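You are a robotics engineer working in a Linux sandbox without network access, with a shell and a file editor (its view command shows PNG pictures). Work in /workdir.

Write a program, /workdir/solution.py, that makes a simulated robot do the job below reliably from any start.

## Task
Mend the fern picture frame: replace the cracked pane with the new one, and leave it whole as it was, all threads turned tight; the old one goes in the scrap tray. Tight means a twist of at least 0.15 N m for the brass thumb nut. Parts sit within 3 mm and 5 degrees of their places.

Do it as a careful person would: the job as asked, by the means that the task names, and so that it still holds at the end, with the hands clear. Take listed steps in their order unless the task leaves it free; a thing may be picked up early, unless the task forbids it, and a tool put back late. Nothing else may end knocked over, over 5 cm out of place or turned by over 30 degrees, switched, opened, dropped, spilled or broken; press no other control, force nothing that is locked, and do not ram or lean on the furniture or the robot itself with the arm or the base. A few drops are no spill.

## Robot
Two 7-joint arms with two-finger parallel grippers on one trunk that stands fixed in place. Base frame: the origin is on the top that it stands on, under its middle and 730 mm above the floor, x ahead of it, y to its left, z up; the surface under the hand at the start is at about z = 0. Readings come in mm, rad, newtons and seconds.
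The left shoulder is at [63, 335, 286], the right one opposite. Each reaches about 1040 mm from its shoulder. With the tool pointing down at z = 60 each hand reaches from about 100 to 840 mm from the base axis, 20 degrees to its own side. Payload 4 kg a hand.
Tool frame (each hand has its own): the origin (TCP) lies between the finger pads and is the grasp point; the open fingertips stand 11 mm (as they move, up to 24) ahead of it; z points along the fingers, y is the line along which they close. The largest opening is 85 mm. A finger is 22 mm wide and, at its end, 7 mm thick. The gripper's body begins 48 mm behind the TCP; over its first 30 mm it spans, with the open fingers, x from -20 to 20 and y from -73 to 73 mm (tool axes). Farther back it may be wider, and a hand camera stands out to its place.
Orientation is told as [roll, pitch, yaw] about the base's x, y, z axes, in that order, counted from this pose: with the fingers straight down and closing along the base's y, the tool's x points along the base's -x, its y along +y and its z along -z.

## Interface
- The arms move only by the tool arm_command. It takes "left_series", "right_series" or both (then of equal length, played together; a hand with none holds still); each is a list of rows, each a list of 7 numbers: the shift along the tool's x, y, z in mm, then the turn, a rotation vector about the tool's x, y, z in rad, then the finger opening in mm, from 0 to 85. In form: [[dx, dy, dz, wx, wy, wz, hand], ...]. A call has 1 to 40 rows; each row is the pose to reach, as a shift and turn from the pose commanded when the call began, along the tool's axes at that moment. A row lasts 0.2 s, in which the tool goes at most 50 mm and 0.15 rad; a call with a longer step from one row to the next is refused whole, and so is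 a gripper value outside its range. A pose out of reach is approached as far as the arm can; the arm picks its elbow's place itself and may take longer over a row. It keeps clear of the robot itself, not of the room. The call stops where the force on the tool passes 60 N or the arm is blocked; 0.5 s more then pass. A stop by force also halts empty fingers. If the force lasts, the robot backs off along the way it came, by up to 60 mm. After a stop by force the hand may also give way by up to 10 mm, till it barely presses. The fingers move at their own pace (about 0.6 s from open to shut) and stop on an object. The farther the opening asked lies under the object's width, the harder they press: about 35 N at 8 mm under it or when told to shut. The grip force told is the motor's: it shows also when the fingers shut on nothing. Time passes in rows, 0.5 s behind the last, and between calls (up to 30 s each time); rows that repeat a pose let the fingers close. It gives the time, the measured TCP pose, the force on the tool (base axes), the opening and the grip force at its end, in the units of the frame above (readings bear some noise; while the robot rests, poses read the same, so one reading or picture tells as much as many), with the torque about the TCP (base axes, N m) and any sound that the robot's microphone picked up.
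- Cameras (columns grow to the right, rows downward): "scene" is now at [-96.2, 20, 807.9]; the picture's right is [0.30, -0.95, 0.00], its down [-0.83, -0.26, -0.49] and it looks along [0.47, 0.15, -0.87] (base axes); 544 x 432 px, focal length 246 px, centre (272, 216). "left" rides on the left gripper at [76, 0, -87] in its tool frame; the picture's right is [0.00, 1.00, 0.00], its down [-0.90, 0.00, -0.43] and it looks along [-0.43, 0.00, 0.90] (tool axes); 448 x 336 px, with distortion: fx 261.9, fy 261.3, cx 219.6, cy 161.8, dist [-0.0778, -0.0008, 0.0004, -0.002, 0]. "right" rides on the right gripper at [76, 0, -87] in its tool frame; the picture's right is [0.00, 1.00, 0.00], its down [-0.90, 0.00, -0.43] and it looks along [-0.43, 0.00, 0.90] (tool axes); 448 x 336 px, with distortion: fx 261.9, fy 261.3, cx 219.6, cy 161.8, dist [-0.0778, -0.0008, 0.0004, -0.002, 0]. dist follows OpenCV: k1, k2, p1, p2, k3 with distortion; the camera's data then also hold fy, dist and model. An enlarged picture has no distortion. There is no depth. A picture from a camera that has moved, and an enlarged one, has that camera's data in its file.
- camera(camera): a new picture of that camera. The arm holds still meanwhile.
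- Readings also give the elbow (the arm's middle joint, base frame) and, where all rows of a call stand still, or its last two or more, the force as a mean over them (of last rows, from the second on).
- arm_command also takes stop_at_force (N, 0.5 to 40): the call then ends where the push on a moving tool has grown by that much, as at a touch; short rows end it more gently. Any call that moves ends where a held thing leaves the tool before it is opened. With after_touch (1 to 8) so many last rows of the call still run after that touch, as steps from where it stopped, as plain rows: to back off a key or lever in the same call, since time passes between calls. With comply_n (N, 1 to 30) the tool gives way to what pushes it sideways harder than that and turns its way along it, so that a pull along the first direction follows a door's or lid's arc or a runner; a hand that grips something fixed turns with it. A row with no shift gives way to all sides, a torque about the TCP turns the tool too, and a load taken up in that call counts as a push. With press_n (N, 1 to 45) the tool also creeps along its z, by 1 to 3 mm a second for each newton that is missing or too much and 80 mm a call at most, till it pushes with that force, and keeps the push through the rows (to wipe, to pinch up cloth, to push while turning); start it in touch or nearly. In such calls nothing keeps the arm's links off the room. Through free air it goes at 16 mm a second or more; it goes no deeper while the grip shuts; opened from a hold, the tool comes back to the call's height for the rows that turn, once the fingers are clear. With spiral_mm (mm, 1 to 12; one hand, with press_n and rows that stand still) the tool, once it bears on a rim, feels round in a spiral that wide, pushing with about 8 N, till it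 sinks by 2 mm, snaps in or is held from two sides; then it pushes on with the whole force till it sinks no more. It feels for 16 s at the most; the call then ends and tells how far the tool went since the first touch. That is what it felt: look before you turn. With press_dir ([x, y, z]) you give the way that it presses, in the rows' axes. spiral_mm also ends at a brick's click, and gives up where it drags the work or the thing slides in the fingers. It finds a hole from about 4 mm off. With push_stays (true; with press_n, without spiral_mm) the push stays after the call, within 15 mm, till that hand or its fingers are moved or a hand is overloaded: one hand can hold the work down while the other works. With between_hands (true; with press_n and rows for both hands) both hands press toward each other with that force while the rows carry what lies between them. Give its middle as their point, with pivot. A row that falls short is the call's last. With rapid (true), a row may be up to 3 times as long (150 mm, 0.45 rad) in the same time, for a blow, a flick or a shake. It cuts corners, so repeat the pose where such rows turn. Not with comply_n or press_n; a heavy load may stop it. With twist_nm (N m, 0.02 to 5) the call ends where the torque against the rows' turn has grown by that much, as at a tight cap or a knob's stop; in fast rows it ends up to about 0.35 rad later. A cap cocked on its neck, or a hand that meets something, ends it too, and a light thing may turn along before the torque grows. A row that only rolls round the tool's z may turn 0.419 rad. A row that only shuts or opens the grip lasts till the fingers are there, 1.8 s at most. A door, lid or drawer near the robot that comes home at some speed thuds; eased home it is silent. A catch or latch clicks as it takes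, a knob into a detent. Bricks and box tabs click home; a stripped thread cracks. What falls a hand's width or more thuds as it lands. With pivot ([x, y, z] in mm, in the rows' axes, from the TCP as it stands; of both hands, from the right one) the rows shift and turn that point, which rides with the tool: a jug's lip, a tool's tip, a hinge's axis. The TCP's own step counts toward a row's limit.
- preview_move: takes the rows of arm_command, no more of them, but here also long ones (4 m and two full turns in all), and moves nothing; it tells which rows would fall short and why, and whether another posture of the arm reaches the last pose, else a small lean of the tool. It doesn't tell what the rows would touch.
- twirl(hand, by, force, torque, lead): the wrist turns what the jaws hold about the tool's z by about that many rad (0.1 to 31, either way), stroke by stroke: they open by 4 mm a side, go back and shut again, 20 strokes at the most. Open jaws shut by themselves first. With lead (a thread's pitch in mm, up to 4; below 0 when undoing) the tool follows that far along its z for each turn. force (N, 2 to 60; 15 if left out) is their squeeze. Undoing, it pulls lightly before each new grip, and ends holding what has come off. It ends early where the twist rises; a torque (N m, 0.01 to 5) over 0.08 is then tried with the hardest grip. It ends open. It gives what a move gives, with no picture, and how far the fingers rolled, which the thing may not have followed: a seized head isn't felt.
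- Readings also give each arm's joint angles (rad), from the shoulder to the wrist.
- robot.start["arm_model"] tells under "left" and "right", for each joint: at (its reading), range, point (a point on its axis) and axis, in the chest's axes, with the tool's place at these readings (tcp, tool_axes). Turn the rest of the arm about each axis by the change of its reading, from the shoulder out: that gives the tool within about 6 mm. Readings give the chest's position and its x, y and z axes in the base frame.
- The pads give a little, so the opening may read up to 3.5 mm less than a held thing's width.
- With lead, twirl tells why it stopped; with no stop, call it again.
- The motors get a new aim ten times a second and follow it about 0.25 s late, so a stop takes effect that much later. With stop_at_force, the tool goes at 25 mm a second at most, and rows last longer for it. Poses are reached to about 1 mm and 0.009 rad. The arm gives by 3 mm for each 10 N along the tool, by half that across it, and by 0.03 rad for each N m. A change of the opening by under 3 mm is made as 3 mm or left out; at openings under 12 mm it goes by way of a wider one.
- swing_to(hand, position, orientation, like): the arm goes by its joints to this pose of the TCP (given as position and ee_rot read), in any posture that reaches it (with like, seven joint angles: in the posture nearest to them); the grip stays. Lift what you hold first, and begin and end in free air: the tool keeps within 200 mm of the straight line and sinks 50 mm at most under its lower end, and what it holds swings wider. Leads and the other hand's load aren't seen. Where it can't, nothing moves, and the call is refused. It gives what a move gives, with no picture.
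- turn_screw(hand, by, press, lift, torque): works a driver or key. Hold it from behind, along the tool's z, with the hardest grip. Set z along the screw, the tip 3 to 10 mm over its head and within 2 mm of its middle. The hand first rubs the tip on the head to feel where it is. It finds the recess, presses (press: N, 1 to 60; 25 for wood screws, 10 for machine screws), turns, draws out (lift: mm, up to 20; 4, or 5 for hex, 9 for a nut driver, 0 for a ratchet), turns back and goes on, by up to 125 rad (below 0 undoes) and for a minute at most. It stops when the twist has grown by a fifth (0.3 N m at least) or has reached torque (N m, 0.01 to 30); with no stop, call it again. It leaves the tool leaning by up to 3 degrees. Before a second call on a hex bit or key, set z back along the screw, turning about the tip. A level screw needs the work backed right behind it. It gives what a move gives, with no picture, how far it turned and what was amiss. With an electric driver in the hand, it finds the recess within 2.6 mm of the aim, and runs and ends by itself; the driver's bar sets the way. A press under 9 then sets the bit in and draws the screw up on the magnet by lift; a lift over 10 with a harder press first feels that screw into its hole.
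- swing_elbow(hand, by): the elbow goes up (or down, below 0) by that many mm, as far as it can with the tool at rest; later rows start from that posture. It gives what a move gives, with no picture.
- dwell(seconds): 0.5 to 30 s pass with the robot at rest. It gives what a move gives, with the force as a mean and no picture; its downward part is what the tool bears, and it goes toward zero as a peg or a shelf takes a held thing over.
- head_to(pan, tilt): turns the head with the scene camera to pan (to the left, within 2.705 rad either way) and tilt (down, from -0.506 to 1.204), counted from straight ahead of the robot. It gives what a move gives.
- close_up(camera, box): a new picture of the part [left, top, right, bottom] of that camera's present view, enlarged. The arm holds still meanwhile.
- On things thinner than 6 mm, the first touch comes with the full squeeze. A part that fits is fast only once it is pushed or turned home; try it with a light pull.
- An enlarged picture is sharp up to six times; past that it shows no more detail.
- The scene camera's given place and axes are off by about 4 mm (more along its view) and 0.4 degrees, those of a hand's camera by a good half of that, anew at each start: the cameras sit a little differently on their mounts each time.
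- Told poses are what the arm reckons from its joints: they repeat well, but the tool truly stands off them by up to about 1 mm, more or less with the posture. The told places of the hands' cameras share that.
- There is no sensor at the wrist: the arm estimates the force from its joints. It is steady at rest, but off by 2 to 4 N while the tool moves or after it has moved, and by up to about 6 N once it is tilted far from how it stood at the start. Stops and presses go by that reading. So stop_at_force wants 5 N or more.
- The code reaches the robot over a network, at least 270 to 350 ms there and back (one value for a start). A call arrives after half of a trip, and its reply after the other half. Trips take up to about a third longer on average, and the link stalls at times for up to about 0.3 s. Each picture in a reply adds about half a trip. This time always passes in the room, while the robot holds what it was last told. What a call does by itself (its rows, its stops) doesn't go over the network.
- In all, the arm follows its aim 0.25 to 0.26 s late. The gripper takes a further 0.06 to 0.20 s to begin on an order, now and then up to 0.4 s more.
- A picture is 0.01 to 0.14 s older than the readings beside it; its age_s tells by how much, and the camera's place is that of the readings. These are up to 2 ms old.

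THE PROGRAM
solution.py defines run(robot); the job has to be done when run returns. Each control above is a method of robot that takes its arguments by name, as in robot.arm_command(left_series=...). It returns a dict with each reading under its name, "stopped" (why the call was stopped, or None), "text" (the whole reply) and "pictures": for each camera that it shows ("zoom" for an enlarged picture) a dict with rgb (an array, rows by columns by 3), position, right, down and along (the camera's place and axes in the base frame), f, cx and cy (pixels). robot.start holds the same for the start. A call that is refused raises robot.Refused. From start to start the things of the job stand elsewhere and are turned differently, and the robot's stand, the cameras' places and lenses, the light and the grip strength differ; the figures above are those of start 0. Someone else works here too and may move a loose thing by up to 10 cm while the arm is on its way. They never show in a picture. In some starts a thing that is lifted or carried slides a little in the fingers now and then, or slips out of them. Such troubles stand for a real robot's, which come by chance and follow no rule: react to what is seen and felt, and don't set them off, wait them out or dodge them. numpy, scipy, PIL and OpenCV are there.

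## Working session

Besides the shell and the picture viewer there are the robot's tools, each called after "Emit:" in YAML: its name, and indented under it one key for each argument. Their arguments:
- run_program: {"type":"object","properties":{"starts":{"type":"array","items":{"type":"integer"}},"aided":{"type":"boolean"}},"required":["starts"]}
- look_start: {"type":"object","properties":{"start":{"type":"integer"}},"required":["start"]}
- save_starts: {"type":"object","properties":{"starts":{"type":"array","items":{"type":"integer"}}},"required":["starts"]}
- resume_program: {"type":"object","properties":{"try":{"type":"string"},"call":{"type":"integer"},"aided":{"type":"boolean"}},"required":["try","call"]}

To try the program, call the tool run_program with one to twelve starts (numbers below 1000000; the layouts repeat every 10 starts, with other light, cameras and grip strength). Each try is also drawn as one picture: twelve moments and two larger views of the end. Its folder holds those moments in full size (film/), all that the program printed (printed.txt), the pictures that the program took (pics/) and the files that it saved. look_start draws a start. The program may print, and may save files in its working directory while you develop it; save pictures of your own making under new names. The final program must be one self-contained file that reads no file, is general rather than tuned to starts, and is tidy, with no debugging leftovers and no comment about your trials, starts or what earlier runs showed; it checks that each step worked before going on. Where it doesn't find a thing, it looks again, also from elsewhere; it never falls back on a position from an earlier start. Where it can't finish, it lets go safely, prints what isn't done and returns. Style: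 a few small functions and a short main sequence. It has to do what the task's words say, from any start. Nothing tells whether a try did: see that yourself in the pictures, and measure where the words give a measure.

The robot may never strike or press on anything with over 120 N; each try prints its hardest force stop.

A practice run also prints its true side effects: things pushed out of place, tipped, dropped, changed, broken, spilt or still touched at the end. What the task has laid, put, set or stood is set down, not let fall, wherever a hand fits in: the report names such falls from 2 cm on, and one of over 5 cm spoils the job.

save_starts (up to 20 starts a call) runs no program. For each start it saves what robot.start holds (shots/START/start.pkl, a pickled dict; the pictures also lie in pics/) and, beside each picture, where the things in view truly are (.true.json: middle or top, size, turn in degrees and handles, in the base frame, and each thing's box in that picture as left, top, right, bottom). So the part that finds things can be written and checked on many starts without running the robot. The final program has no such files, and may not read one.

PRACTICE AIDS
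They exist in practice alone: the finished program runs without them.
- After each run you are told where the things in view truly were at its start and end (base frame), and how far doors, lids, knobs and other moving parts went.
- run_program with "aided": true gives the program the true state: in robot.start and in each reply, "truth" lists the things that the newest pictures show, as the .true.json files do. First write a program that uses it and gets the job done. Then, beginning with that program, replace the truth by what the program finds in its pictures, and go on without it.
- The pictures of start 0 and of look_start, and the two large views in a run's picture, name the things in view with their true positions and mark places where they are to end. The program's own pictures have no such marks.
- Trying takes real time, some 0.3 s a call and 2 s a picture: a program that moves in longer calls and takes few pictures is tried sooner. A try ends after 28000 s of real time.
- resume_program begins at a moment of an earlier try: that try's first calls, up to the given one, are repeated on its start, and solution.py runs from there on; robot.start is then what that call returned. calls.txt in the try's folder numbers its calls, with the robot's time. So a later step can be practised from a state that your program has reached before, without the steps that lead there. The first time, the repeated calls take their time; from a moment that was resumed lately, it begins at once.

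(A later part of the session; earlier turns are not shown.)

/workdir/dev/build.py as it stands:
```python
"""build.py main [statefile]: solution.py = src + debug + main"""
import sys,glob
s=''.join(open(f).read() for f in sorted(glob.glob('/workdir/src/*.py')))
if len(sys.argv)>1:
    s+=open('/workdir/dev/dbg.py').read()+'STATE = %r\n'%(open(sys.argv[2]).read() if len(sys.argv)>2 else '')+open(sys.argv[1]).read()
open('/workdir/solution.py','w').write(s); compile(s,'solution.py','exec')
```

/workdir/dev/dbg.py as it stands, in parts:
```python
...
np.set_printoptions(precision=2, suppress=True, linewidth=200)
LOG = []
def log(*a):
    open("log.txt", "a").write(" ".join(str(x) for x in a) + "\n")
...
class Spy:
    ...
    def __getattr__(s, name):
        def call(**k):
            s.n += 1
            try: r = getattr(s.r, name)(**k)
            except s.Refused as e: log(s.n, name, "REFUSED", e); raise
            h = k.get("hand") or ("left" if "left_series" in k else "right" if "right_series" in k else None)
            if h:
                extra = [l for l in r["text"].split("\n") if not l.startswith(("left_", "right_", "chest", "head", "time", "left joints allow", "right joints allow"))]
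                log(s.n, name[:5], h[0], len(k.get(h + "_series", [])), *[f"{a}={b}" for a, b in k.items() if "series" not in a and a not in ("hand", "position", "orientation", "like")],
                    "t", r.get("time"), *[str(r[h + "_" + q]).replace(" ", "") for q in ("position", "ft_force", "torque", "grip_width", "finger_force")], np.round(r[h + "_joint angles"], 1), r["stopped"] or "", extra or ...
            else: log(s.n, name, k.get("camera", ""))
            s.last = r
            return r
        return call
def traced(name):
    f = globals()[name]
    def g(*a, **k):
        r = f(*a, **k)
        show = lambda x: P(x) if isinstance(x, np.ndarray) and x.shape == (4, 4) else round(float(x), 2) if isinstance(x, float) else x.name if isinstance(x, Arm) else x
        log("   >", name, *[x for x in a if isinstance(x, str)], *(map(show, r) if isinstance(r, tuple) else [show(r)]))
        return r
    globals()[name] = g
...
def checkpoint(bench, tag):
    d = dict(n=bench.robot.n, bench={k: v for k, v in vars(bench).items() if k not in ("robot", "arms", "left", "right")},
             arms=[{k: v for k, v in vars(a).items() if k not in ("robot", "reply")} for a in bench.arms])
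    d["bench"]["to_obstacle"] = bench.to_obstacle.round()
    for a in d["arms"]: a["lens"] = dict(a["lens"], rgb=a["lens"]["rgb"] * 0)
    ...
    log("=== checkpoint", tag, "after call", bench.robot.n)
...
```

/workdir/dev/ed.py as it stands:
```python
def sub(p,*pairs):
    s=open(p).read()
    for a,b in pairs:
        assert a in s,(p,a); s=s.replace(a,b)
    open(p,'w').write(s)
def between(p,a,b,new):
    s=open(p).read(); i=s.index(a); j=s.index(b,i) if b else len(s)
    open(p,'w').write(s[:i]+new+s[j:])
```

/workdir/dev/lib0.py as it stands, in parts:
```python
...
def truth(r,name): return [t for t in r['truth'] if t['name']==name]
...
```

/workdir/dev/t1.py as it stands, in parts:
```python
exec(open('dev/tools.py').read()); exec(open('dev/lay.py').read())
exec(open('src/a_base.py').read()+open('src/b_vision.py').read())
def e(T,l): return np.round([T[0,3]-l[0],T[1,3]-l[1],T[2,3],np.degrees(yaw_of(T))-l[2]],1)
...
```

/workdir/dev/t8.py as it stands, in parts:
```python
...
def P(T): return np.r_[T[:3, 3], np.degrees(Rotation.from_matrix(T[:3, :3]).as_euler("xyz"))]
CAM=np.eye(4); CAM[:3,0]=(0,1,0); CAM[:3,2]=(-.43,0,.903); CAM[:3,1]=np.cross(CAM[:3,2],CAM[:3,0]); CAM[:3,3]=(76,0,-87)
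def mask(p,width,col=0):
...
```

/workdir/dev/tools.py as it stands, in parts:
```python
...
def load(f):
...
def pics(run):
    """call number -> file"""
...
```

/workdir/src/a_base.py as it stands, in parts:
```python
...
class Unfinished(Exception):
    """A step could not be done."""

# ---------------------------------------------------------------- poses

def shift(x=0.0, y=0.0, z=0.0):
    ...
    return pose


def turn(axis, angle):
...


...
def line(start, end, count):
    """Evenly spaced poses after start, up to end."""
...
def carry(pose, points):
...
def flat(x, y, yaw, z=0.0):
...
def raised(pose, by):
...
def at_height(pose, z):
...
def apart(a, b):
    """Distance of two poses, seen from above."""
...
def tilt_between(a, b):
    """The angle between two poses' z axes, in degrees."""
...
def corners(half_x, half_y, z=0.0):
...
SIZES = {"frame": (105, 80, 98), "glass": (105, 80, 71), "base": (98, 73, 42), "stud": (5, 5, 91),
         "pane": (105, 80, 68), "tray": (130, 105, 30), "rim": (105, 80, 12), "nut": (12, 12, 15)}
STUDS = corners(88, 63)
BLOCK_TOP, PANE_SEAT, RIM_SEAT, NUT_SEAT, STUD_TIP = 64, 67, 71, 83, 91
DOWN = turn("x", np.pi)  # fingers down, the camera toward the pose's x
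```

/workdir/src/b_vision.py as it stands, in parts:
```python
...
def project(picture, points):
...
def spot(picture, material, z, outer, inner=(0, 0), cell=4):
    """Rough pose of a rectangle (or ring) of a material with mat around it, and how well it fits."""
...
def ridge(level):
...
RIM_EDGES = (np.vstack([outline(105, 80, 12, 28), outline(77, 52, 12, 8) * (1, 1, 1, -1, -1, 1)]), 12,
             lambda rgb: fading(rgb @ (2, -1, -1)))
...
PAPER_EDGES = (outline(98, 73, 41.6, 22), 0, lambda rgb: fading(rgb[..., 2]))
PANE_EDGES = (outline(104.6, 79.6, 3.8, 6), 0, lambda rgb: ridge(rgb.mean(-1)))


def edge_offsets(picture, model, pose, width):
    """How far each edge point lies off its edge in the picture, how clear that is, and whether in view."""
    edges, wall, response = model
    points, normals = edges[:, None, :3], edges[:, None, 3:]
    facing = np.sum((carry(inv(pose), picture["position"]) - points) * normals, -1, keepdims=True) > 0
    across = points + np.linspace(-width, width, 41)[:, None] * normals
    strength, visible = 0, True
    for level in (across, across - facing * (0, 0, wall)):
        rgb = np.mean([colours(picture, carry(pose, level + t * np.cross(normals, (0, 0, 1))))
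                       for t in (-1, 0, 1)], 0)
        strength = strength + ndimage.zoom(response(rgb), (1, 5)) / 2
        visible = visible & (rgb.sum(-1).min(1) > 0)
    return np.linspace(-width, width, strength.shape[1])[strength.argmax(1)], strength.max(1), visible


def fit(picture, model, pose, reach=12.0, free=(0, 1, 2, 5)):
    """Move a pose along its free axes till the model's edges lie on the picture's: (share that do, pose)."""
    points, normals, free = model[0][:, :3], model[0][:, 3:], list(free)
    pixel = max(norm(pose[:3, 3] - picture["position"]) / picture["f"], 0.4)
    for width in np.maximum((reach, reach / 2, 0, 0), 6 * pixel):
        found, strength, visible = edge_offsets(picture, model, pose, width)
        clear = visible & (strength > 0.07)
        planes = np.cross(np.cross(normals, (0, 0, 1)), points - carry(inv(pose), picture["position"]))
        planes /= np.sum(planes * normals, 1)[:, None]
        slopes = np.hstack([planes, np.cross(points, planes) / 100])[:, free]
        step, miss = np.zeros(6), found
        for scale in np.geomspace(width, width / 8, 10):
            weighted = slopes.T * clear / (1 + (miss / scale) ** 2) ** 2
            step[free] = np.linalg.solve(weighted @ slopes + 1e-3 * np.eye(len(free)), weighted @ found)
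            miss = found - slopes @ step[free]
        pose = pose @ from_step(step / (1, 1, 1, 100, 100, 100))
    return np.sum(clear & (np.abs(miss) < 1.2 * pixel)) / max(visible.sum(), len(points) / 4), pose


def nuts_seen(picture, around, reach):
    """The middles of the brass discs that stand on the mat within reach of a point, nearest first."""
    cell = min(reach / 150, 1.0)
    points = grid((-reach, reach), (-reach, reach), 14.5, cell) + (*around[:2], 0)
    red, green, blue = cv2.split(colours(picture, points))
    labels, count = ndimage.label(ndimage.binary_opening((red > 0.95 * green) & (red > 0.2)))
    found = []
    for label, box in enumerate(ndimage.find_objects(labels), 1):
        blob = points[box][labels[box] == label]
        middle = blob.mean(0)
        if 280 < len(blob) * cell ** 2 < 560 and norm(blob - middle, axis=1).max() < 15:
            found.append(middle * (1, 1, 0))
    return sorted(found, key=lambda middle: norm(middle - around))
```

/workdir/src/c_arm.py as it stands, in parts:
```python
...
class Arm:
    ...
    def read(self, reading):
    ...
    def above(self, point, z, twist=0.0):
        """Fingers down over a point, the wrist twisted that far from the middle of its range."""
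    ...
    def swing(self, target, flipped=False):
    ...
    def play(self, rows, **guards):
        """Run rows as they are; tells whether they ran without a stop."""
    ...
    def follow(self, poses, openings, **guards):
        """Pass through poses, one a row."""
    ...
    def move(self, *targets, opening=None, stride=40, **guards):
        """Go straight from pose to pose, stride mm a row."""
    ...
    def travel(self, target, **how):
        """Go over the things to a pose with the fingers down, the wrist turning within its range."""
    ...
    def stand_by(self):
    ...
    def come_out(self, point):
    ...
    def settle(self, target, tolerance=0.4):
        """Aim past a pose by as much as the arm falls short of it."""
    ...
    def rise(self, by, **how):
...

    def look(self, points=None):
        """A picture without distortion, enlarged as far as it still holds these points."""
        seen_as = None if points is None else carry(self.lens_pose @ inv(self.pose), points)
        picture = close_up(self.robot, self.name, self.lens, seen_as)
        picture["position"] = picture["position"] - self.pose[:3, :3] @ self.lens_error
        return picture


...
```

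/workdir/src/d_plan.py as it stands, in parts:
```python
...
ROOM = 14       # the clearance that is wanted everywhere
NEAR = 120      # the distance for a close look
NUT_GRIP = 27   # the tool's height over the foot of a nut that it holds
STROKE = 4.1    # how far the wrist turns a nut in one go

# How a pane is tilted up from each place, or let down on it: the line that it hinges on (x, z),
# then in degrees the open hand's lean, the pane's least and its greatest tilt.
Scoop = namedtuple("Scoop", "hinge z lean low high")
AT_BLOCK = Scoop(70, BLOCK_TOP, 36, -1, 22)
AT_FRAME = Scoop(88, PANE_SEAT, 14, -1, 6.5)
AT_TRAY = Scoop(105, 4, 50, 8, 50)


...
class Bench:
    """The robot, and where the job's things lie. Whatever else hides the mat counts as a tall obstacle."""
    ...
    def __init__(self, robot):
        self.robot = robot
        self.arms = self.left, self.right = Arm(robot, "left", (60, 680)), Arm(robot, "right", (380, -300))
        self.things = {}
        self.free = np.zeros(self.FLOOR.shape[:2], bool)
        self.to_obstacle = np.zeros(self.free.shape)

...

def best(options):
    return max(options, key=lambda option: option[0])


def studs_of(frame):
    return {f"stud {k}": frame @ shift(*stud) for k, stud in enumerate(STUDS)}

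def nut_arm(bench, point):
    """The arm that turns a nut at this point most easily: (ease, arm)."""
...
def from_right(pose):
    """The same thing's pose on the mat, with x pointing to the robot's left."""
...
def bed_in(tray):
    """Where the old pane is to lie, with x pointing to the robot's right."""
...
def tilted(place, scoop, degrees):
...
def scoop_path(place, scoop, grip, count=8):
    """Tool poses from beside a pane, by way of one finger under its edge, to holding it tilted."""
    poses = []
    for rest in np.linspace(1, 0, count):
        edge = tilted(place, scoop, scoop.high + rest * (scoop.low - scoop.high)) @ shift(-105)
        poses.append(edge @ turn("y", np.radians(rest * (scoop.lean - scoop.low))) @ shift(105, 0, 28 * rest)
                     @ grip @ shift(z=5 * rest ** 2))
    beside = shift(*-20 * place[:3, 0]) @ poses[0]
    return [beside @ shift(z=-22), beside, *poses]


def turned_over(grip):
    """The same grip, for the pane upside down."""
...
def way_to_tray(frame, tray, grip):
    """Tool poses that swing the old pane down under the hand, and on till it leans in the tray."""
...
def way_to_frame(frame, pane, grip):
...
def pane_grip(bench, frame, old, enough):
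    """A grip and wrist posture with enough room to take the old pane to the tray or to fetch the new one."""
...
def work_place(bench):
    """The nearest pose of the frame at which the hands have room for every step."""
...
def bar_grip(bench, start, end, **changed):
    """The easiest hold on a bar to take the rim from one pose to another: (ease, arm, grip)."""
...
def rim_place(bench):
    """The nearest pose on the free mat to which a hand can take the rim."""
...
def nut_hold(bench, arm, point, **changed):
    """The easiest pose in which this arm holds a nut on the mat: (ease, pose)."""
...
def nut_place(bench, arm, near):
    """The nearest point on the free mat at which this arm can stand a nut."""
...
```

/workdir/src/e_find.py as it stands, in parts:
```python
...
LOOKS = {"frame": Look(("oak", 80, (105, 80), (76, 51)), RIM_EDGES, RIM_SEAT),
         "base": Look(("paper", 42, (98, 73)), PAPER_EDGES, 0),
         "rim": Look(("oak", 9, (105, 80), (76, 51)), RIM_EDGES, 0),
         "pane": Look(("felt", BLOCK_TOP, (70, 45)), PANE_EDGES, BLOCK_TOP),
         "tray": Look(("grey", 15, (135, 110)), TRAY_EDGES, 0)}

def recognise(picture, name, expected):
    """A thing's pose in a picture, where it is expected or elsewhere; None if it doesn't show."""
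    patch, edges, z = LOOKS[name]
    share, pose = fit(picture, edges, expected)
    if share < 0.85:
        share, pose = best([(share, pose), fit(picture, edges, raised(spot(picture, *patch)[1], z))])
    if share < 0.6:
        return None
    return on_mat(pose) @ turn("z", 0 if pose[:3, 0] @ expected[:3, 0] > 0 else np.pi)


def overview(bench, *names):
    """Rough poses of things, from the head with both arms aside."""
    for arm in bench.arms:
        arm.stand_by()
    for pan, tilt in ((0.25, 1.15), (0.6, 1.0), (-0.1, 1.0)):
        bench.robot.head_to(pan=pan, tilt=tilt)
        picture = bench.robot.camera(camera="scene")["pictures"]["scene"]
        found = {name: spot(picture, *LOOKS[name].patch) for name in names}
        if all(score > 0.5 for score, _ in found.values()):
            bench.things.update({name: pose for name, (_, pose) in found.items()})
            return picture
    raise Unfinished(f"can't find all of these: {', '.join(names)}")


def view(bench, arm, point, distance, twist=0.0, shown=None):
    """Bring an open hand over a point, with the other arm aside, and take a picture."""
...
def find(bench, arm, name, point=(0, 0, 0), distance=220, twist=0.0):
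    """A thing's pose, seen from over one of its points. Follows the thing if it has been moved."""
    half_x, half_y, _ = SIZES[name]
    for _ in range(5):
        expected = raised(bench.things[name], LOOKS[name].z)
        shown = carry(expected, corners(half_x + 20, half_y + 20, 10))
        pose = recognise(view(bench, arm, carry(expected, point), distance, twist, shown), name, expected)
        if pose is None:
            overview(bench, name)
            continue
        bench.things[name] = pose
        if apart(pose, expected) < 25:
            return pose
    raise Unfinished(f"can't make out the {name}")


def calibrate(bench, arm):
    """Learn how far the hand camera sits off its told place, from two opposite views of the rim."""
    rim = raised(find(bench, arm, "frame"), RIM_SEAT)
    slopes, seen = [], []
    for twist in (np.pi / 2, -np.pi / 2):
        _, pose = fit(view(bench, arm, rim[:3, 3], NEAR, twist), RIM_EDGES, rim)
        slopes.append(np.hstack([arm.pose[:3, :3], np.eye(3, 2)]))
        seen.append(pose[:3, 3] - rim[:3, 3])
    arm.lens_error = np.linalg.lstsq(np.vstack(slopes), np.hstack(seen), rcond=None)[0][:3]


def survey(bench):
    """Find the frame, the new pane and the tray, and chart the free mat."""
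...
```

View /workdir/m.png

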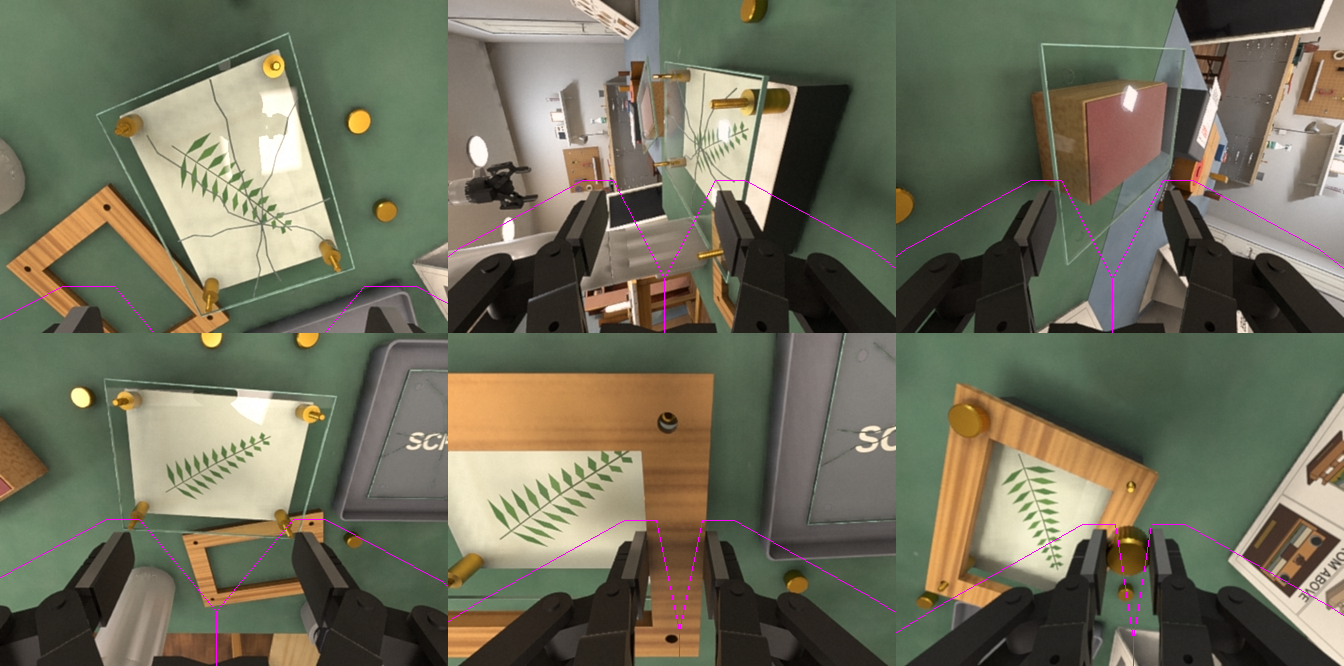

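```bash
cd /workdir && cp -r src dev/src_v1 && cat > dev/p1.py <<'E'
exec(open('dev/ed.py').read())
sub('src/c_arm.py',
('''        """A picture without distortion, enlarged as far as it still holds these points."""''',
 '''        """A picture with the fingers blacked out, enlarged as far as it still holds these points."""'''),
('''        picture["position"] = picture["position"] - self.pose[:3, :3] @ self.lens_error
        return picture
''','''        picture.update(position=picture["position"] - self.pose[:3, :3] @ self.lens_error, rgb=picture["rgb"].copy())
        gap = self.read("grip_width") / 2
        tip = 27 - gap ** 2 / 140
        finger = ((12, gap - 2, tip), (12, gap + 15, tip), (20, gap / 2 + 50, -35), (20, 70, -60), (20, 0, -60))
        for side in (1, -1):
            pixels = project(picture, carry(self.pose, [(s * x, side * y, z) for x, y, z in finger for s in (1, -1)]))
            cv2.fillConvexPoly(picture["rgb"], cv2.convexHull(pixels.astype(np.int32)), 0)
        return picture
'''),
('''    def look(self, points=None):''','''    def let_go(self):
        """Lower what the hand holds till it rests on something, open, and draw back."""
        if self.loaded:
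            self.move(at_height(self.aim, 25), stride=5, stop_at_force=8)
        self.grip(min(self.read("grip_width") + 14, 85))
        self.move(self.aim @ shift(z=-45), stride=5, stop_at_force=15)

    def look(self, points=None):'''))
sub('src/d_plan.py',
('''# How a pane is tilted up from each place, or let down on it: the line that it hinges on (x, z),
# then in degrees the open hand's lean, the pane's least and its greatest tilt.
Scoop = namedtuple("Scoop", "hinge z lean low high")
AT_BLOCK = Scoop(70, BLOCK_TOP, 36, -1, 22)
AT_FRAME = Scoop(88, PANE_SEAT, 14, -1, 6.5)
AT_TRAY = Scoop(105, 4, 50, 8, 50)
''','''# How a pane is tilted up from each place, or let down on it: the line that it hinges on (x, z), how far
# it slides away meanwhile, then in degrees the open hand's lean, the pane's least and its greatest tilt.
Scoop = namedtuple("Scoop", "hinge z creep lean low high")
AT_BLOCK = Scoop(70, BLOCK_TOP, 8, 36, -1, 22)
AT_FRAME = Scoop(88, PANE_SEAT, 0, 14, -1, 6.5)
AT_TRAY = Scoop(105, 4, 0, 50, 8, 50)
'''),
('shift(z=5 * rest ** 2))','shift(z=scoop.creep + 5 * rest ** 2))'),
('''STROKE = 4.1    # how far the wrist turns a nut in one go
''','''STROKE = 4.1    # how far the wrist turns a nut in one go
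LEAD = 0.65     # how far that takes the nut along its thread
'''))
sub('src/e_find.py',
('''    if share < 0.6:''','''    if share < 0.65:'''),
('''def recognise(picture, name, expected):
    """A thing's pose in a picture, where it is expected or elsewhere; None if it doesn't show."""
    patch, edges, z = LOOKS[name]
    share, pose = fit(picture, edges, expected)
''','''def look_of(bench, name):
    return LOOKS["base" if name == "frame" and not bench.rim_on else name]


def recognise(picture, look, expected):
    """A thing's pose in a picture, where it is expected or elsewhere; None if it doesn't show."""
    patch, edges, z = look
    share, pose = fit(picture, edges, at_height(expected, z))
'''),
('spot(picture, *LOOKS[name].patch)','spot(picture, *look_of(bench, name).patch)'),
('''    half_x, half_y, _ = SIZES[name]
''','''    (half_x, half_y, _), look = SIZES[name], look_of(bench, name)
'''),
('raised(bench.things[name], LOOKS[name].z)','raised(bench.things[name], look.z)'),
('twist, shown), name, expected)','twist, shown), look, expected)'),
('''def calibrate(bench, arm):''','''def find_nut(bench, arm, k):
    """The pose for holding a nut that stands on the mat. Looks farther around if it isn't in its place."""
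    name = f"nut {k}"
    others = [pose[:3, 3] for other, pose in bench.things.items() if other.startswith("nut") and other != name]
    for distance, reach in ((NEAR, 30), (280, 150), (NEAR, 30), (380, 300), (NEAR, 30)):
        point = bench.things[name][:3, 3]
        twist = arm.twist(nut_hold(bench, arm, point, **{name: None})[1])
        picture = view(bench, arm, point, distance, twist, point + corners(reach, reach))
        seen = [spot for spot in nuts_seen(picture, point, reach) if all(norm(spot - other) > 15 for other in others)]
        if seen:
            bench.things[name] = shift(*seen[0])
            if distance == NEAR:
                return arm.above(seen[0], NUT_GRIP, twist)
    raise Unfinished("can't find a nut")


def lies_at(picture, edges, seat, tolerance=2.5):
    """Whether a picture shows a plate lying level at its seat."""
    share, pose = fit(picture, edges, seat, 8 + tolerance, range(6))
    return share > 0.5 and norm((pose - seat)[:3, 3]) < tolerance and tilt_between(pose, seat) < 3


def calibrate(bench, arm):'''))
sub('src/d_plan.py',('''        self.things = {}
''','''        self.things, self.rim_on = {}, True
'''))
E
python dev/p1.py
cat > src/f_steps.py <<'E'


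# ---------------------------------------------------------------- the rim

def find_bar(bench, arm, name, grip):
    """The pose of the rim or of the whole frame, seen from over a hold on one of its bars."""
    return find(bench, arm, name, grip[:3, 3] * (0.6, 0.6, 0), NEAR, arm.twist(bench.things[name] @ grip))


def grip_bar(bench, arm, name, grip):
    hold = raised(find_bar(bench, arm, name, grip), LOOKS[name].z) @ grip
    arm.move(raised(hold, 30), opening=44)
    if arm.move(hold, stride=5, stop_at_force=12) and abs(arm.grip(18) - 28) < 3:
        return True
    arm.grip(44)
    return False


def rim_grip(bench):
    frame = bench.things["frame"]
    return bar_grip(bench, raised(frame, RIM_SEAT), bench.things["rim"], glass=frame, **studs_of(frame))[1:]


def slide_frame(bench, goal):
    """Slide the whole frame over the mat."""
    def there():
        return norm(carry(bench.things["frame"], STUDS) - carry(goal, STUDS), axis=1).max() < 3

    if not there():
        _, arm, grip = bar_grip(bench, raised(bench.things["frame"], RIM_SEAT), raised(goal, RIM_SEAT))
        if not grip_bar(bench, arm, "frame", grip):
            return False
        arm.move(*(raised(pose, RIM_SEAT) @ grip for pose in line(bench.things["frame"], goal, 4)), stride=7)
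        arm.settle(arm.aim, 2.0)
        arm.grip(44)
        bench.things["frame"] = goal
        find_bar(bench, arm, "frame", grip)
    return there()


def lay_rim_down(bench, arm, grip):
    hold = bench.things["rim"] @ grip
    arm.travel(raised(hold, 15), stride=20)
    arm.move(hold, stride=4)
    arm.grip(44)
    find_bar(bench, arm, "rim", grip)


def take_off_rim(bench):
    arm, grip = rim_grip(bench)
    if not (grip_bar(bench, arm, "frame", grip) and arm.rise(30, stride=4, stop_at_force=15) and arm.loaded):
        arm.let_go()
        return False
    bench.rim_on = False
    lay_rim_down(bench, arm, grip)
    return True


def lower_on_studs(arm, watcher, edges, grip, seat):
    """Line a held plate's holes up with the studs by sight and let it down. Tells the grip as seen, or None."""
    def seen():
        expected = arm.pose @ inv(grip)
        picture = watcher.look(carry(expected, corners(125, 100)))
        return best(fit(picture, edges, expected, reach, range(6)) for reach in (8, 20))

    for _ in range(10):
        share, pose = seen()
        if share < 0.55 or not arm.loaded:
            return None
        grip, hover = inv(pose) @ arm.pose, raised(seat, 30)
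        if norm(carry(pose, STUDS) - carry(hover, STUDS), axis=1).max() < 1.2:
            if (arm.rise(-17, stride=2, stop_at_force=10) and tilt_between(seen()[1], seat) < 1.5
                    and (arm.rise(-13, stride=2, stop_at_force=10) or (arm.pose - seat @ grip)[2, 3] < 1.5)):
                return grip
        arm.move(hover @ grip @ inv(arm.pose) @ arm.aim, stride=5)
        arm.settle(hover @ grip)
    return None


def put_on_rim(bench):
    arm, grip = rim_grip(bench)
    seat = raised(find_bar(bench, arm, "frame", grip), RIM_SEAT)
    if not grip_bar(bench, arm, "rim", grip):
        return False
    arm.travel(raised(seat, 35) @ grip, stride=20)
    if lower_on_studs(arm, arm, RIM_EDGES, grip, seat) is None:
        lay_rim_down(bench, arm, grip)
        return False
    arm.grip(44)
    if not lies_at(view(bench, arm, seat[:3, 3], NEAR, arm.twist(arm.aim)), RIM_EDGES, seat, 3):
        raise Unfinished("the rim does not sit on the pane")
    bench.rim_on = True
    del bench.things["rim"]
    return True


# ---------------------------------------------------------------- the nuts

def roll_rows(by, z_start, z_end, opening):
    return [[0, 0, z, 0, 0, roll, opening] for z, roll in np.linspace((z_start, 0), (z_end, by), 11)]


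def over_stud(bench, arm, k, z, twist):
    """The hand's pose over a stud, from a close look at the frame."""
    return arm.above(carry(find(bench, arm, "frame", STUDS[k], NEAR, twist), STUDS[k]), z, twist)


def tugs_in_vain(arm, by):
    """Turn the held nut by a stroke and pull at it lightly; tells whether its thread holds it."""
    lead = LEAD * by / STROKE
    arm.play(roll_rows(by, 0, lead, 14) + [[0, 0, lead - (4 if by < 0 else 7), 0, 0, by, 14]] * 3)
    return 3.3 * (arm.aim - arm.pose)[2, 3] - arm.read("ft_force")[2] > 8


def unscrew(arm):
    for _ in range(20):
        if not tugs_in_vain(arm, -STROKE):
            return arm.rise(20, stride=4, stop_at_force=8) and arm.loaded
        arm.play([[0, 0, 4, 0, 0, 0, 14]] + roll_rows(STROKE, 4, 4, 32))
    return False


def screw_down(arm):
    """Turn a started nut stroke by stroke till the twist rises with the nut at its seat."""
    for _ in range(20):
        arm.play(roll_rows(arm.twist(arm.aim) - STROKE / 2, 0, 0, 32))
        arm.grip(14)
        if not arm.loaded:
            break
        if not arm.play(roll_rows(STROKE, 0, LEAD, 14), twist_nm=0.3) and arm.pose[2, 3] < NUT_SEAT + NUT_GRIP + 2.5:
            return tighten(arm)
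    return False


def tighten(arm):
    return True


def stand_nut(bench, arm, k):
    place = nut_place(bench, arm, arm.aim[:3, 3] * (1, 1, 0))
    hold = nut_hold(bench, arm, place)[1]
    arm.travel(raised(hold, 12), stride=30)
    arm.move(hold, stride=4)
    arm.grip(36)
    bench.things[f"nut {k}"] = shift(*place)
    find_nut(bench, arm, k)


def take_off_nut(bench, arm, k):
    hold = over_stud(bench, arm, k, NUT_SEAT + NUT_GRIP, -STROKE / 2)
    arm.move(raised(hold, 25), opening=36)
    if not (arm.move(hold, stride=5, stop_at_force=12) and unscrew(arm)):
        arm.let_go()
        return False
    stand_nut(bench, arm, k)
    return True


def put_on_nut(bench, arm, k):
    hold = find_nut(bench, arm, k)
    arm.move(raised(hold, 20), opening=36)
    if not arm.move(hold, stride=5, stop_at_force=12):
        return False
    arm.settle(hold)
    if abs(arm.grip(14) - 22.5) > 2:
        arm.grip(36)
        return False
    del bench.things[f"nut {k}"]
    arm.move(over_stud(bench, arm, k, STUD_TIP + NUT_GRIP + 5, STROKE / 2))
    arm.settle(arm.aim)
    arm.rise(-8, stride=1.5, stop_at_force=8)
    if not tugs_in_vain(arm, STROKE):
        stand_nut(bench, arm, k)
        return False
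    arm.rise(-5)
    if not screw_down(arm):
        raise Unfinished("a nut does not get tight")
    arm.grip(36)
    return True


# ---------------------------------------------------------------- the panes

SCOOP_OPENINGS = np.linspace(60, 14, 8)


def choose_pane_grip(bench, old):
    for enough in (ROOM, 9, 4, 0, -5):
        choice = pane_grip(bench, bench.things["frame"], old, enough)
        if choice:
            return choice
    raise Unfinished("there is no room to grip the pane")


def leave_pane(arm):
    arm.move(at_height(arm.aim, 300))
    arm.swing(arm.rest)


def let_down(arm, path):
    """Open the fingers, lower the pane's edge on the lower one and draw that out."""
    arm.move(path[-1], stride=3)
    arm.grip(SCOOP_OPENINGS[-1])
    arm.follow(path[:1:-1], SCOOP_OPENINGS[::-1])
    arm.move(*path[1::-1], stride=4)
    leave_pane(arm)


def scoop_up(arm, place, scoop, grip, flipped):
    """Slip a finger under a pane's edge, tilt the pane up on it and pinch it."""
    path = scoop_path(place, scoop, grip)
    arm.move(at_height(arm.aim, 300))
    arm.swing(at_height(path[0], 300), flipped)
    arm.move(raised(path[0], 40), opening=SCOOP_OPENINGS[0])
    if lies_at(arm.look(), PANE_EDGES, raised(place, scoop.z), 6):
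        if arm.move(*path[:3], stride=5, stop_at_force=15):
            arm.follow(path[2:], SCOOP_OPENINGS)
            if 2 < arm.grip(0) < 6:
                return True
        arm.move(path[1], stride=4, opening=SCOOP_OPENINGS[0])
    leave_pane(arm)
    return False


def scrap_old_pane(bench):
    arm = bench.right
    tray, frame = find(bench, arm, "tray", distance=290), from_right(find(bench, arm, "frame", distance=260))
    grip, flipped = choose_pane_grip(bench, True)
    if not scoop_up(arm, frame, AT_FRAME, grip, flipped):
        return False
    if not (arm.rise(45, stride=3, stop_at_force=15) and arm.loaded):
        let_down(arm, scoop_path(frame, AT_FRAME, grip))
        return False
    path = scoop_path(bed_in(tray), AT_TRAY, turned_over(grip))
    if not arm.move(*way_to_tray(frame, tray, grip), raised(path[-1], 15), stride=20):
        raise Unfinished("the cracked pane did not get to the tray")
    let_down(arm, path)
    tray = find(bench, arm, "tray", distance=290)
    if not lies_at(arm.look(carry(tray, corners(150, 125))), PANE_EDGES, raised(bed_in(tray), AT_TRAY.z), 25):
        raise Unfinished("the cracked pane does not lie in the tray")
    return True


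def put_on_new_pane(bench):
    arm, watcher = bench.right, bench.left
    pane, frame = from_right(find(bench, watcher, "pane")), from_right(bench.things["frame"])
    watcher.stand_by()
    grip, flipped = choose_pane_grip(bench, False)
    if not scoop_up(arm, pane, AT_BLOCK, grip, flipped):
        return False
    arm.move(*way_to_frame(frame, pane, grip), raised(tilted(frame, AT_FRAME, AT_FRAME.high), 40) @ grip, stride=15)
    watcher.come_out(frame[:3, 3])
    watcher.travel(min((frame @ turn("z", yaw) @ shift(10, 0, 325) @ DOWN for yaw in (0, np.pi)),
                       key=lambda pose: abs(watcher.twist(pose))))
    frame = recognise(watcher.look(carry(frame, corners(125, 100, 42))), LOOKS["base"], frame)
    if frame is not None:
        grip = lower_on_studs(arm, watcher, PANE_EDGES, grip, tilted(frame, AT_FRAME, AT_FRAME.high))
    if frame is None or grip is None:
        raise Unfinished("the new pane does not go on the studs")
    watcher.stand_by()
    let_down(arm, scoop_path(frame, AT_FRAME, grip))
    frame = find(bench, arm, "frame")
    if not lies_at(arm.look(carry(frame, corners(125, 100, PANE_SEAT))), PANE_EDGES, raised(frame, PANE_SEAT), 3):
        raise Unfinished("the new pane does not sit on the studs")
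    return True


# ---------------------------------------------------------------- the job

def plan(bench):
    """The job's steps, each with its name and its arguments. A step tells whether it worked."""
    home, place = bench.things["frame"], work_place(bench)
    nuts = [(nut_arm(bench, point)[1], k) for k, point in enumerate(carry(place, STUDS))]
    return [("make room", make_room, place),
            *((f"take nut {k + 1} off", take_off_nut, arm, k) for arm, k in nuts),
            ("take the rim off", take_off_rim),
            ("lay the cracked pane in the scrap tray", scrap_old_pane),
            ("put the new pane on", put_on_new_pane),
            ("put the rim on", put_on_rim),
            *((f"turn nut {k + 1} on tight", put_on_nut, arm, k) for arm, k in nuts),
            ("slide the frame back", slide_frame, home)]


def make_room(bench, place):
    """Bring the frame to its work place, and keep a place free for the rim."""
    if not slide_frame(bench, place):
        return False
    calibrate(bench, bench.left)
    bench.things["rim"] = rim_place(bench)
    return True


def run(robot):
    bench, to_do = Bench(robot), [("the whole job",)]
    try:
        survey(bench)
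        to_do = plan(bench)
        while to_do:
            _, step, *arguments = to_do[0]
            if not any(step(bench, *arguments) for _ in range(4)):
                raise Unfinished("a step failed four times")
            del to_do[0]
        for arm in bench.arms:
            arm.stand_by()
    except (Unfinished, robot.Refused) as reason:
        for arm in bench.arms:
            arm.let_go()
        print(f"Stopped: {reason}. Not done: {'; '.join(name for name, *_ in to_do) or 'parking the arms'}.")
E
cat > dev/t9.py <<'E'
__name__='x'
exec(open('dev/t8.py').read())
def L(r,n,w): return mask(pickle.load(open(f'runs/{r}_start14/p{n}.pkl','rb')) if r!='010' else fix(load(pics(f'runs/{r}_start14')[n])),w)
def fix(p):
    C=np.eye(4); C[:3]=np.column_stack([p['right'],p['down'],p['along'],p['position']]); pose=C@inv(CAM)
    p['position']=p['position']-pose[:3,:3]@[-1.21,-2.44,-3.35]; return p
F=flat(301.2,214.8,np.radians(86.8)); N=flat(280.9,524.9,np.radians(119.4)); T=flat(321.3,-84,np.radians(90))
def sh(n,r): print(n,round(r[0],2),P(r[1]))
sh('base',fit(L('010',196,85),PAPER_EDGES,F))
for free in (range(6),(0,1,2,5)):
  sh('old hover',fit(L('010',200,60),PANE_EDGES,raised(F,67),14,free))
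  sh('new hover',fit(L('010',225,60),PANE_EDGES,raised(N,64),14,free))
  sh('new hover',fit(L('012',224,60),PANE_EDGES,raised(N,64),14,free))
p=L('010',213,85); T=recognise(p,LOOKS['tray'],T); print(P(T))
sh('in tray',fit(p,PANE_EDGES,raised(bed_in(T),4),33,range(6)))
sh('seated',fit(L('012',256,85),PANE_EDGES,raised(F,67),11,range(6)))
for n in (264,266): sh('held rim',fit(L('012',n,28),RIM_EDGES,raised(F,104),8,range(6)))
for n in (280,331): sh('rim',fit(L('012',n,22.8),RIM_EDGES,raised(F,71)))
for r in (8,20): sh('held pane',fit(L('012',238,85),PANE_EDGES,raised(tilted(F,AT_FRAME,6.5),40),r,range(6)))
E
python dev/t9.py
```

```text
base 1.0 [300.82 214.76  -0.36   0.     0.    86.82]
old hover 0.4 [302.73 186.32  77.27  -4.18   2.27  87.26]
new hover 0.6 [280.62 524.74  64.05  -0.02   0.06 119.13]
new hover 0.66 [280.51 524.25  64.1    0.05   0.12 119.14]
old hover 0.45 [301.42 205.52  69.99   0.     0.    86.88]
new hover 0.59 [280.6  524.81  64.02   0.     0.   119.13]
new hover 0.69 [280.45 524.43  64.01   0.     0.   119.12]
[321.21 -85.03   0.     0.     0.    90.07]
in tray 0.77 [342.52 -75.64  98.67  -0.19   7.13 -89.88]
seated 0.78 [301.14 214.4   66.19   0.47   0.63  86.7 ]
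held rim 0.82 [301.68 213.84 105.23  -0.16  -0.22  86.63]
held rim 0.82 [301.33 215.12 101.58   0.11  -0.25  86.62]
rim 0.93 [300.8  215.45  71.19   0.     0.    86.64]
rim 0.98 [300.77 216.89  71.33   0.     0.    86.77]
held pane 0.62 [300.07 224.46 112.41   0.7    5.73  87.32]
held pane 0.68 [295.46 224.41 120.13 -14.75   9.28  86.27]
```

```bash
cd /workdir && cat > dev/p2.py <<'E'
exec(open('dev/ed.py').read())
sub('src/b_vision.py',('''def nuts_seen(''','''def search(picture, model, pose, spread, free):
    """The best fit from starting poses that lie up to spread to each side of this one."""
    offsets = np.arange(-spread, spread + 1, 10)
    _, pose = max((fit(picture, model, pose @ shift(x, y), 7, free) for x, y in product(offsets, offsets)),
                  key=lambda found: found[0])
    return fit(picture, model, pose, 4, free)


def nuts_seen('''))
E
python dev/p2.py; cat >> dev/t9.py <<'E'
print()
t=time.time(); sh('held pane',search(L('012',238,85),PANE_EDGES,raised(tilted(F,AT_FRAME,6.5),40),10,range(6))); print(time.time()-t)
sh('in tray',search(p,PANE_EDGES,raised(bed_in(T),3),20,(0,1,5)))
sh('in tray',search(p,PANE_EDGES,raised(T,3),20,(0,1,2,5)))
q=L('010',194,85); sh('empty tray',search(q,PANE_EDGES,raised(flat(320.3,-100.6,np.pi/2),3),20,(0,1,5)))
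for d in ((0,0),(4,0),(-4,0),(0,5),(10,0),(-10,0),(0,10),(0,-10),(30,30)):
  a=fit(L('010',200,60),PAPER_EDGES,F@shift(*d),6,(0,1,5)); b=fit(L('010',200,60),PANE_EDGES,F@shift(*d,67),6,(0,1,5)); c=fit(L('010',225,60),PANE_EDGES,N@shift(*d,64),6,(0,1,5))
  print(d,*[(round(float(r[0]),2),P(r[1])[[0,1,5]]) for r in (a,b,c)])
E
python dev/t9.py | sed -n '/^$/,$p'
```

```text
held pane 0.79 [300.49 230.68 109.9   -0.59   9.15  86.33]
0.5405452251434326
in tray 0.99 [ 319.84 -106.97    3.      0.      0.    -90.26]
in tray 0.98 [ 320.38 -106.42    4.85    0.      0.     89.88]
empty tray 0.5 [344.76 -73.96   3.     0.     0.    89.74]
(0, 0) (0.85, array([300.83, 214.97,  87.05])) (0.44, array([301.19, 209.42,  86.89])) (0.6, array([280.58, 524.85, 119.15]))
(4, 0) (0.84, array([300.82, 214.89,  87.07])) (0.43, array([301.2 , 209.41,  86.87])) (0.6, array([280.58, 524.85, 119.15]))
(-4, 0) (0.83, array([300.83, 214.93,  87.06])) (0.47, array([301.54, 215.68,  86.86])) (0.6, array([280.58, 524.85, 119.14]))
(0, 5) (0.85, array([300.82, 214.94,  87.07])) (0.42, array([301.2 , 209.4 ,  86.87])) (0.6, array([280.58, 524.85, 119.15]))
(10, 0) (0.86, array([300.82, 214.95,  87.05])) (0.44, array([301.2 , 209.39,  86.88])) (0.63, array([280.59, 524.86, 119.15]))
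(-10, 0) (0.56, array([300.01, 198.55,  87.12])) (0.47, array([301.53, 215.57,  86.86])) (0.42, array([285.53, 515.97, 119.19]))
(0, 10) (0.34, array([276.76, 217.34,  85.31])) (0.23, array([285.16, 209.59,  87.27])) (0.6, array([280.58, 524.85, 119.15]))
(0, -10) (0.86, array([300.83, 214.98,  87.06])) (0.31, array([301.34, 209.56,  86.73])) (0.26, array([302.99, 536.25, 118.  ]))
(30, 30) (0.21, array([260.57, 239.34, 100.41])) (0.07, array([267.09, 230.3 ,  98.28])) (0.13, array([241.48, 536.19, 119.04]))
```

```bash
cd /workdir && cat > dev/p3.py <<'E'
exec(open('dev/ed.py').read())
between('src/e_find.py','def lies_at(','def calibrate(','''def still_there(picture, look, pose):
    share, seen = fit(picture, look.edges, raised(pose, look.z), 6, IN_PLANE)
    return share > 0.4 and apart(seen, pose) < 4


def seated(picture, edges, seat):
    """Whether a picture shows a plate lying level at its seat."""
    share, seen = search(picture, edges, seat, 0, ANY_WAY)
    return share > 0.55 and norm((seen - seat)[:3, 3]) < 3 and tilt_between(seen, seat) < 2.5


''')
sub('src/b_vision.py',('''def edge_offsets(''','''IN_PLANE, LEVEL, ANY_WAY = (0, 1, 5), (0, 1, 2, 5), range(6)  # the axes along which a fit may move a pose


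def edge_offsets('''),('free=(0, 1, 2, 5)','free=LEVEL'),
('''ridge(rgb.mean(-1)))


IN_PLANE''','''ridge(rgb.mean(-1)))

IN_PLANE'''),
('''max((fit(picture, model, pose @ shift(x, y), 7, free) for x, y in product(offsets, offsets)),
                  key=lambda found: found[0])''','''best(fit(picture, model, pose @ shift(x, y), 7, free) for x, y in product(offsets, offsets))'''))
sub('src/d_plan.py',('''def best(options):
    return max(options, key=lambda option: option[0])


''',''))
sub('src/a_base.py',('''# ---------------------------------------------------------------- poses''','''def best(options):
    """Of tuples that begin with a score, the one with the highest."""
    return max(options, key=lambda option: option[0])


# ---------------------------------------------------------------- poses'''))
sub('src/f_steps.py',
('''        picture = watcher.look(carry(expected, corners(125, 100)))
        return best(fit(picture, edges, expected, reach, range(6)) for reach in (8, 20))
''','''        return search(watcher.look(carry(expected, corners(125, 100))), edges, expected, 10, ANY_WAY)
'''),
('lies_at(view(bench, arm, seat[:3, 3], NEAR, arm.twist(arm.aim)), RIM_EDGES, seat, 3)','seated(view(bench, arm, seat[:3, 3], NEAR, arm.twist(arm.aim)), RIM_EDGES, seat)'),
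('def scoop_up(arm, place, scoop, grip, flipped):','def scoop_up(arm, look, place, scoop, grip, flipped):'),
('lies_at(arm.look(), PANE_EDGES, raised(place, scoop.z), 6)','still_there(arm.look(), look, place)'),
('scoop_up(arm, frame,','scoop_up(arm, LOOKS["base"], frame,'),
('scoop_up(arm, pane,','scoop_up(arm, LOOKS["pane"], pane,'),
('not lies_at(arm.look(carry(tray, corners(150, 125))), PANE_EDGES, raised(bed_in(tray), AT_TRAY.z), 25)',
 'search(arm.look(carry(tray, corners(150, 125))), PANE_EDGES, raised(tray, AT_TRAY.z), 20, IN_PLANE)[0] < 0.65'),
('lies_at(arm.look(carry(frame, corners(125, 100, PANE_SEAT))), PANE_EDGES, raised(frame, PANE_SEAT), 3)','seated(arm.look(carry(frame, corners(125, 100, PANE_SEAT))), PANE_EDGES, raised(frame, PANE_SEAT))'))
sub('dev/dbg.py',('''            s.last = r
''','''            s.last = r
            for t in r.get("truth", []):
                if any(w in t["name"] for w in ("pane", "nut", "rim", "fern", "tray", "block")):
                    c = np.array(t["centre"]); old = s.truth.setdefault(t["name"], [])
                    if not any(norm(c - o) < 2.5 for o in old[-(12 if "nut" in t["name"] else 1):]):
                        old.append(c); log("      T", t["name"], c, t.get("yaw"), t.get("tilt"))
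'''),('''        r = f(*a, **k)
''','''        DEPTH.append(name)
        try: r = f(*a, **k)
        finally: DEPTH.pop()
        if "search" in DEPTH: return r
'''),('LOG = []','DEPTH = []'))
E
python dev/p3.py
cat > dev/m3.py <<'E'
for n in ("fit","search","spot","work_place","rim_place","choose_pane_grip","nuts_seen","tugs_in_vain","still_there","seated"): traced(n)
def stepped(name):
    f=globals()[name]
    def g(bench,*a):
        k=[x for x in a if isinstance(x,int)]
        checkpoint(bench,f"{bench.robot.n}"); log("=== step",name,*k)
        try: r=f(bench,*a)
        except Exception as e: log("=== RAISED",name,repr(e)); log(traceback.format_exc()); raise
        if r is False or (r is not None and not r): log("=== FAILED",name,*k); print("retry",name,*k)
        return r
    globals()[name]=g
for n in ("make_room","take_off_nut","take_off_rim","scrap_old_pane","put_on_new_pane","put_on_rim","put_on_nut","slide_frame"): stepped(n)
def nut(arm):
    log("   nut",[(t['centre'],t['yaw'],t['tilt']) for t in arm.robot.last.get('truth',[]) if t['name']=='brass thumb nut' and norm(np.array(t['centre'][:2])-arm.pose[:2,3])<30])
TQ=[.15,.2,.3,.4]
def tighten(arm):
    nut(arm)
    arm.reply=arm.robot.twirl(hand=arm.name,by=1.5,force=30,torque=TQ.pop(0),lead=1.0); arm.aim=arm.pose; nut(arm)
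    return True
_run=run
def run(robot):
    try: _run(Spy(robot))
    except Exception as e: log(traceback.format_exc()); print(repr(e))
E
python dev/build.py dev/m3.py && python -m pyflakes solution.py 2>&1 | head; timeout 550 python dev/t3.py
```

```text
python3.13: No module named pyflakes
10 [329. 187.] 79 move [ 0. 15.] 10 ease 14 [(29, 'r'), (30, 'l'), (40, 'r'), (96, 'r')] (10, 0, -1, False) (10, -15, 1, False) 0.4s
11 [306. 232.] 93 move [15. 15.] 30 ease 14 [(24, 'r'), (75, 'l'), (63, 'r'), (84, 'r')] (0, 15, -1, False) (0, 0, 1, False) 3.2s
12 [313. 233.] 89 move [60. 15.] 20 ease 14 [(28, 'r'), (67, 'l'), (29, 'r'), (70, 'r')] (0, 0, -1, False) (10, -15, 1, True) 1.5s
13 [331. 185.] 84 move [0. 0.] -30 ease 14 [(52, 'r'), (45, 'r'), (18, 'r'), (89, 'r')] (10, 0, -1, False) (10, 15, 1, False) 1.1s
14 [290. 217.] 86 move [90. 45.] 10 ease 14 [(19, 'r'), (72, 'l'), (59, 'r'), (76, 'r')] (10, 0, -1, False) (0, -15, 1, True) 2.6s
15 [297. 193.] 92 move [105.   0.] 0 ease 14 [(20, 'r'), (64, 'l'), (58, 'r'), (66, 'r')] (0, -15, -1, False) (0, 15, 1, False) 1.2s
16 [226.  20.] 101 move [30.  0.] 20 ease 14 [(24, 'r'), (77, 'r'), (44, 'l'), (44, 'r')] (10, 15, -1, False) (10, 0, 1, False) 0.7s
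17 [321. 293.] 72 move [90. 15.] -40 ease 14 [(18, 'l'), (30, 'l'), (34, 'r'), (41, 'r')] (10, 0, -1, False) (-10, -15, 1, True) 0.8s
18 [339. 281.] 81 move [60. 15.] 20 ease 14 [(16, 'l'), (16, 'l'), (28, 'r'), (79, 'r')] (0, 0, -1, False) (-20, 0, 1, True) 1.4s
19 [213. -28.] 86 move [ 30. -15.] 10 ease 14 [(15, 'l'), (70, 'l'), (64, 'r'), (31, 'l')] (30, -15, -1, False) (30, 15, 1, False) 0.6s
```

```bash
cd /workdir && sed -i 's/(4 if by < 0 else 7)/(4 if by < 0 else 6)/; s/arm.rise(-5)$/arm.rise(-4)/' src/f_steps.py && python dev/build.py dev/m3.py && cat > dev/names.py <<'E'
import ast,builtins,sys
src=open('solution.py').read(); t=ast.parse(src)
defs=set(dir(builtins)); uses=[]
for n in ast.walk(t):
    if isinstance(n,(ast.FunctionDef,ast.ClassDef)): defs.add(n.name)
    elif isinstance(n,ast.arg): defs.add(n.arg)
    elif isinstance(n,ast.alias): defs.add(n.asname or n.name)
    elif isinstance(n,ast.ExceptHandler): defs.add(n.name)
    elif isinstance(n,ast.Name): (uses.append if isinstance(n.ctx,ast.Load) else defs.add)(n.id)
attrs={n.attr for n in ast.walk(t) if isinstance(n,ast.Attribute)}
print('undefined',set(uses)-defs,'unused',defs-set(uses)-attrs-set(dir(builtins))-{None,'_','run'})
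print('lines',src.count('\n'),'long',[i+1 for i,l in enumerate(src.split('\n')) if len(l)>120][:20])
E
python dev/names.py
```

```text
undefined set() unused {'restore', 'warnings', 'time', 'scene', 'blue', '__init__', '__getattr__'}
lines 1123 long [1053, 1054, 1055, 1072, 1081, 1101, 1112, 1114]
```

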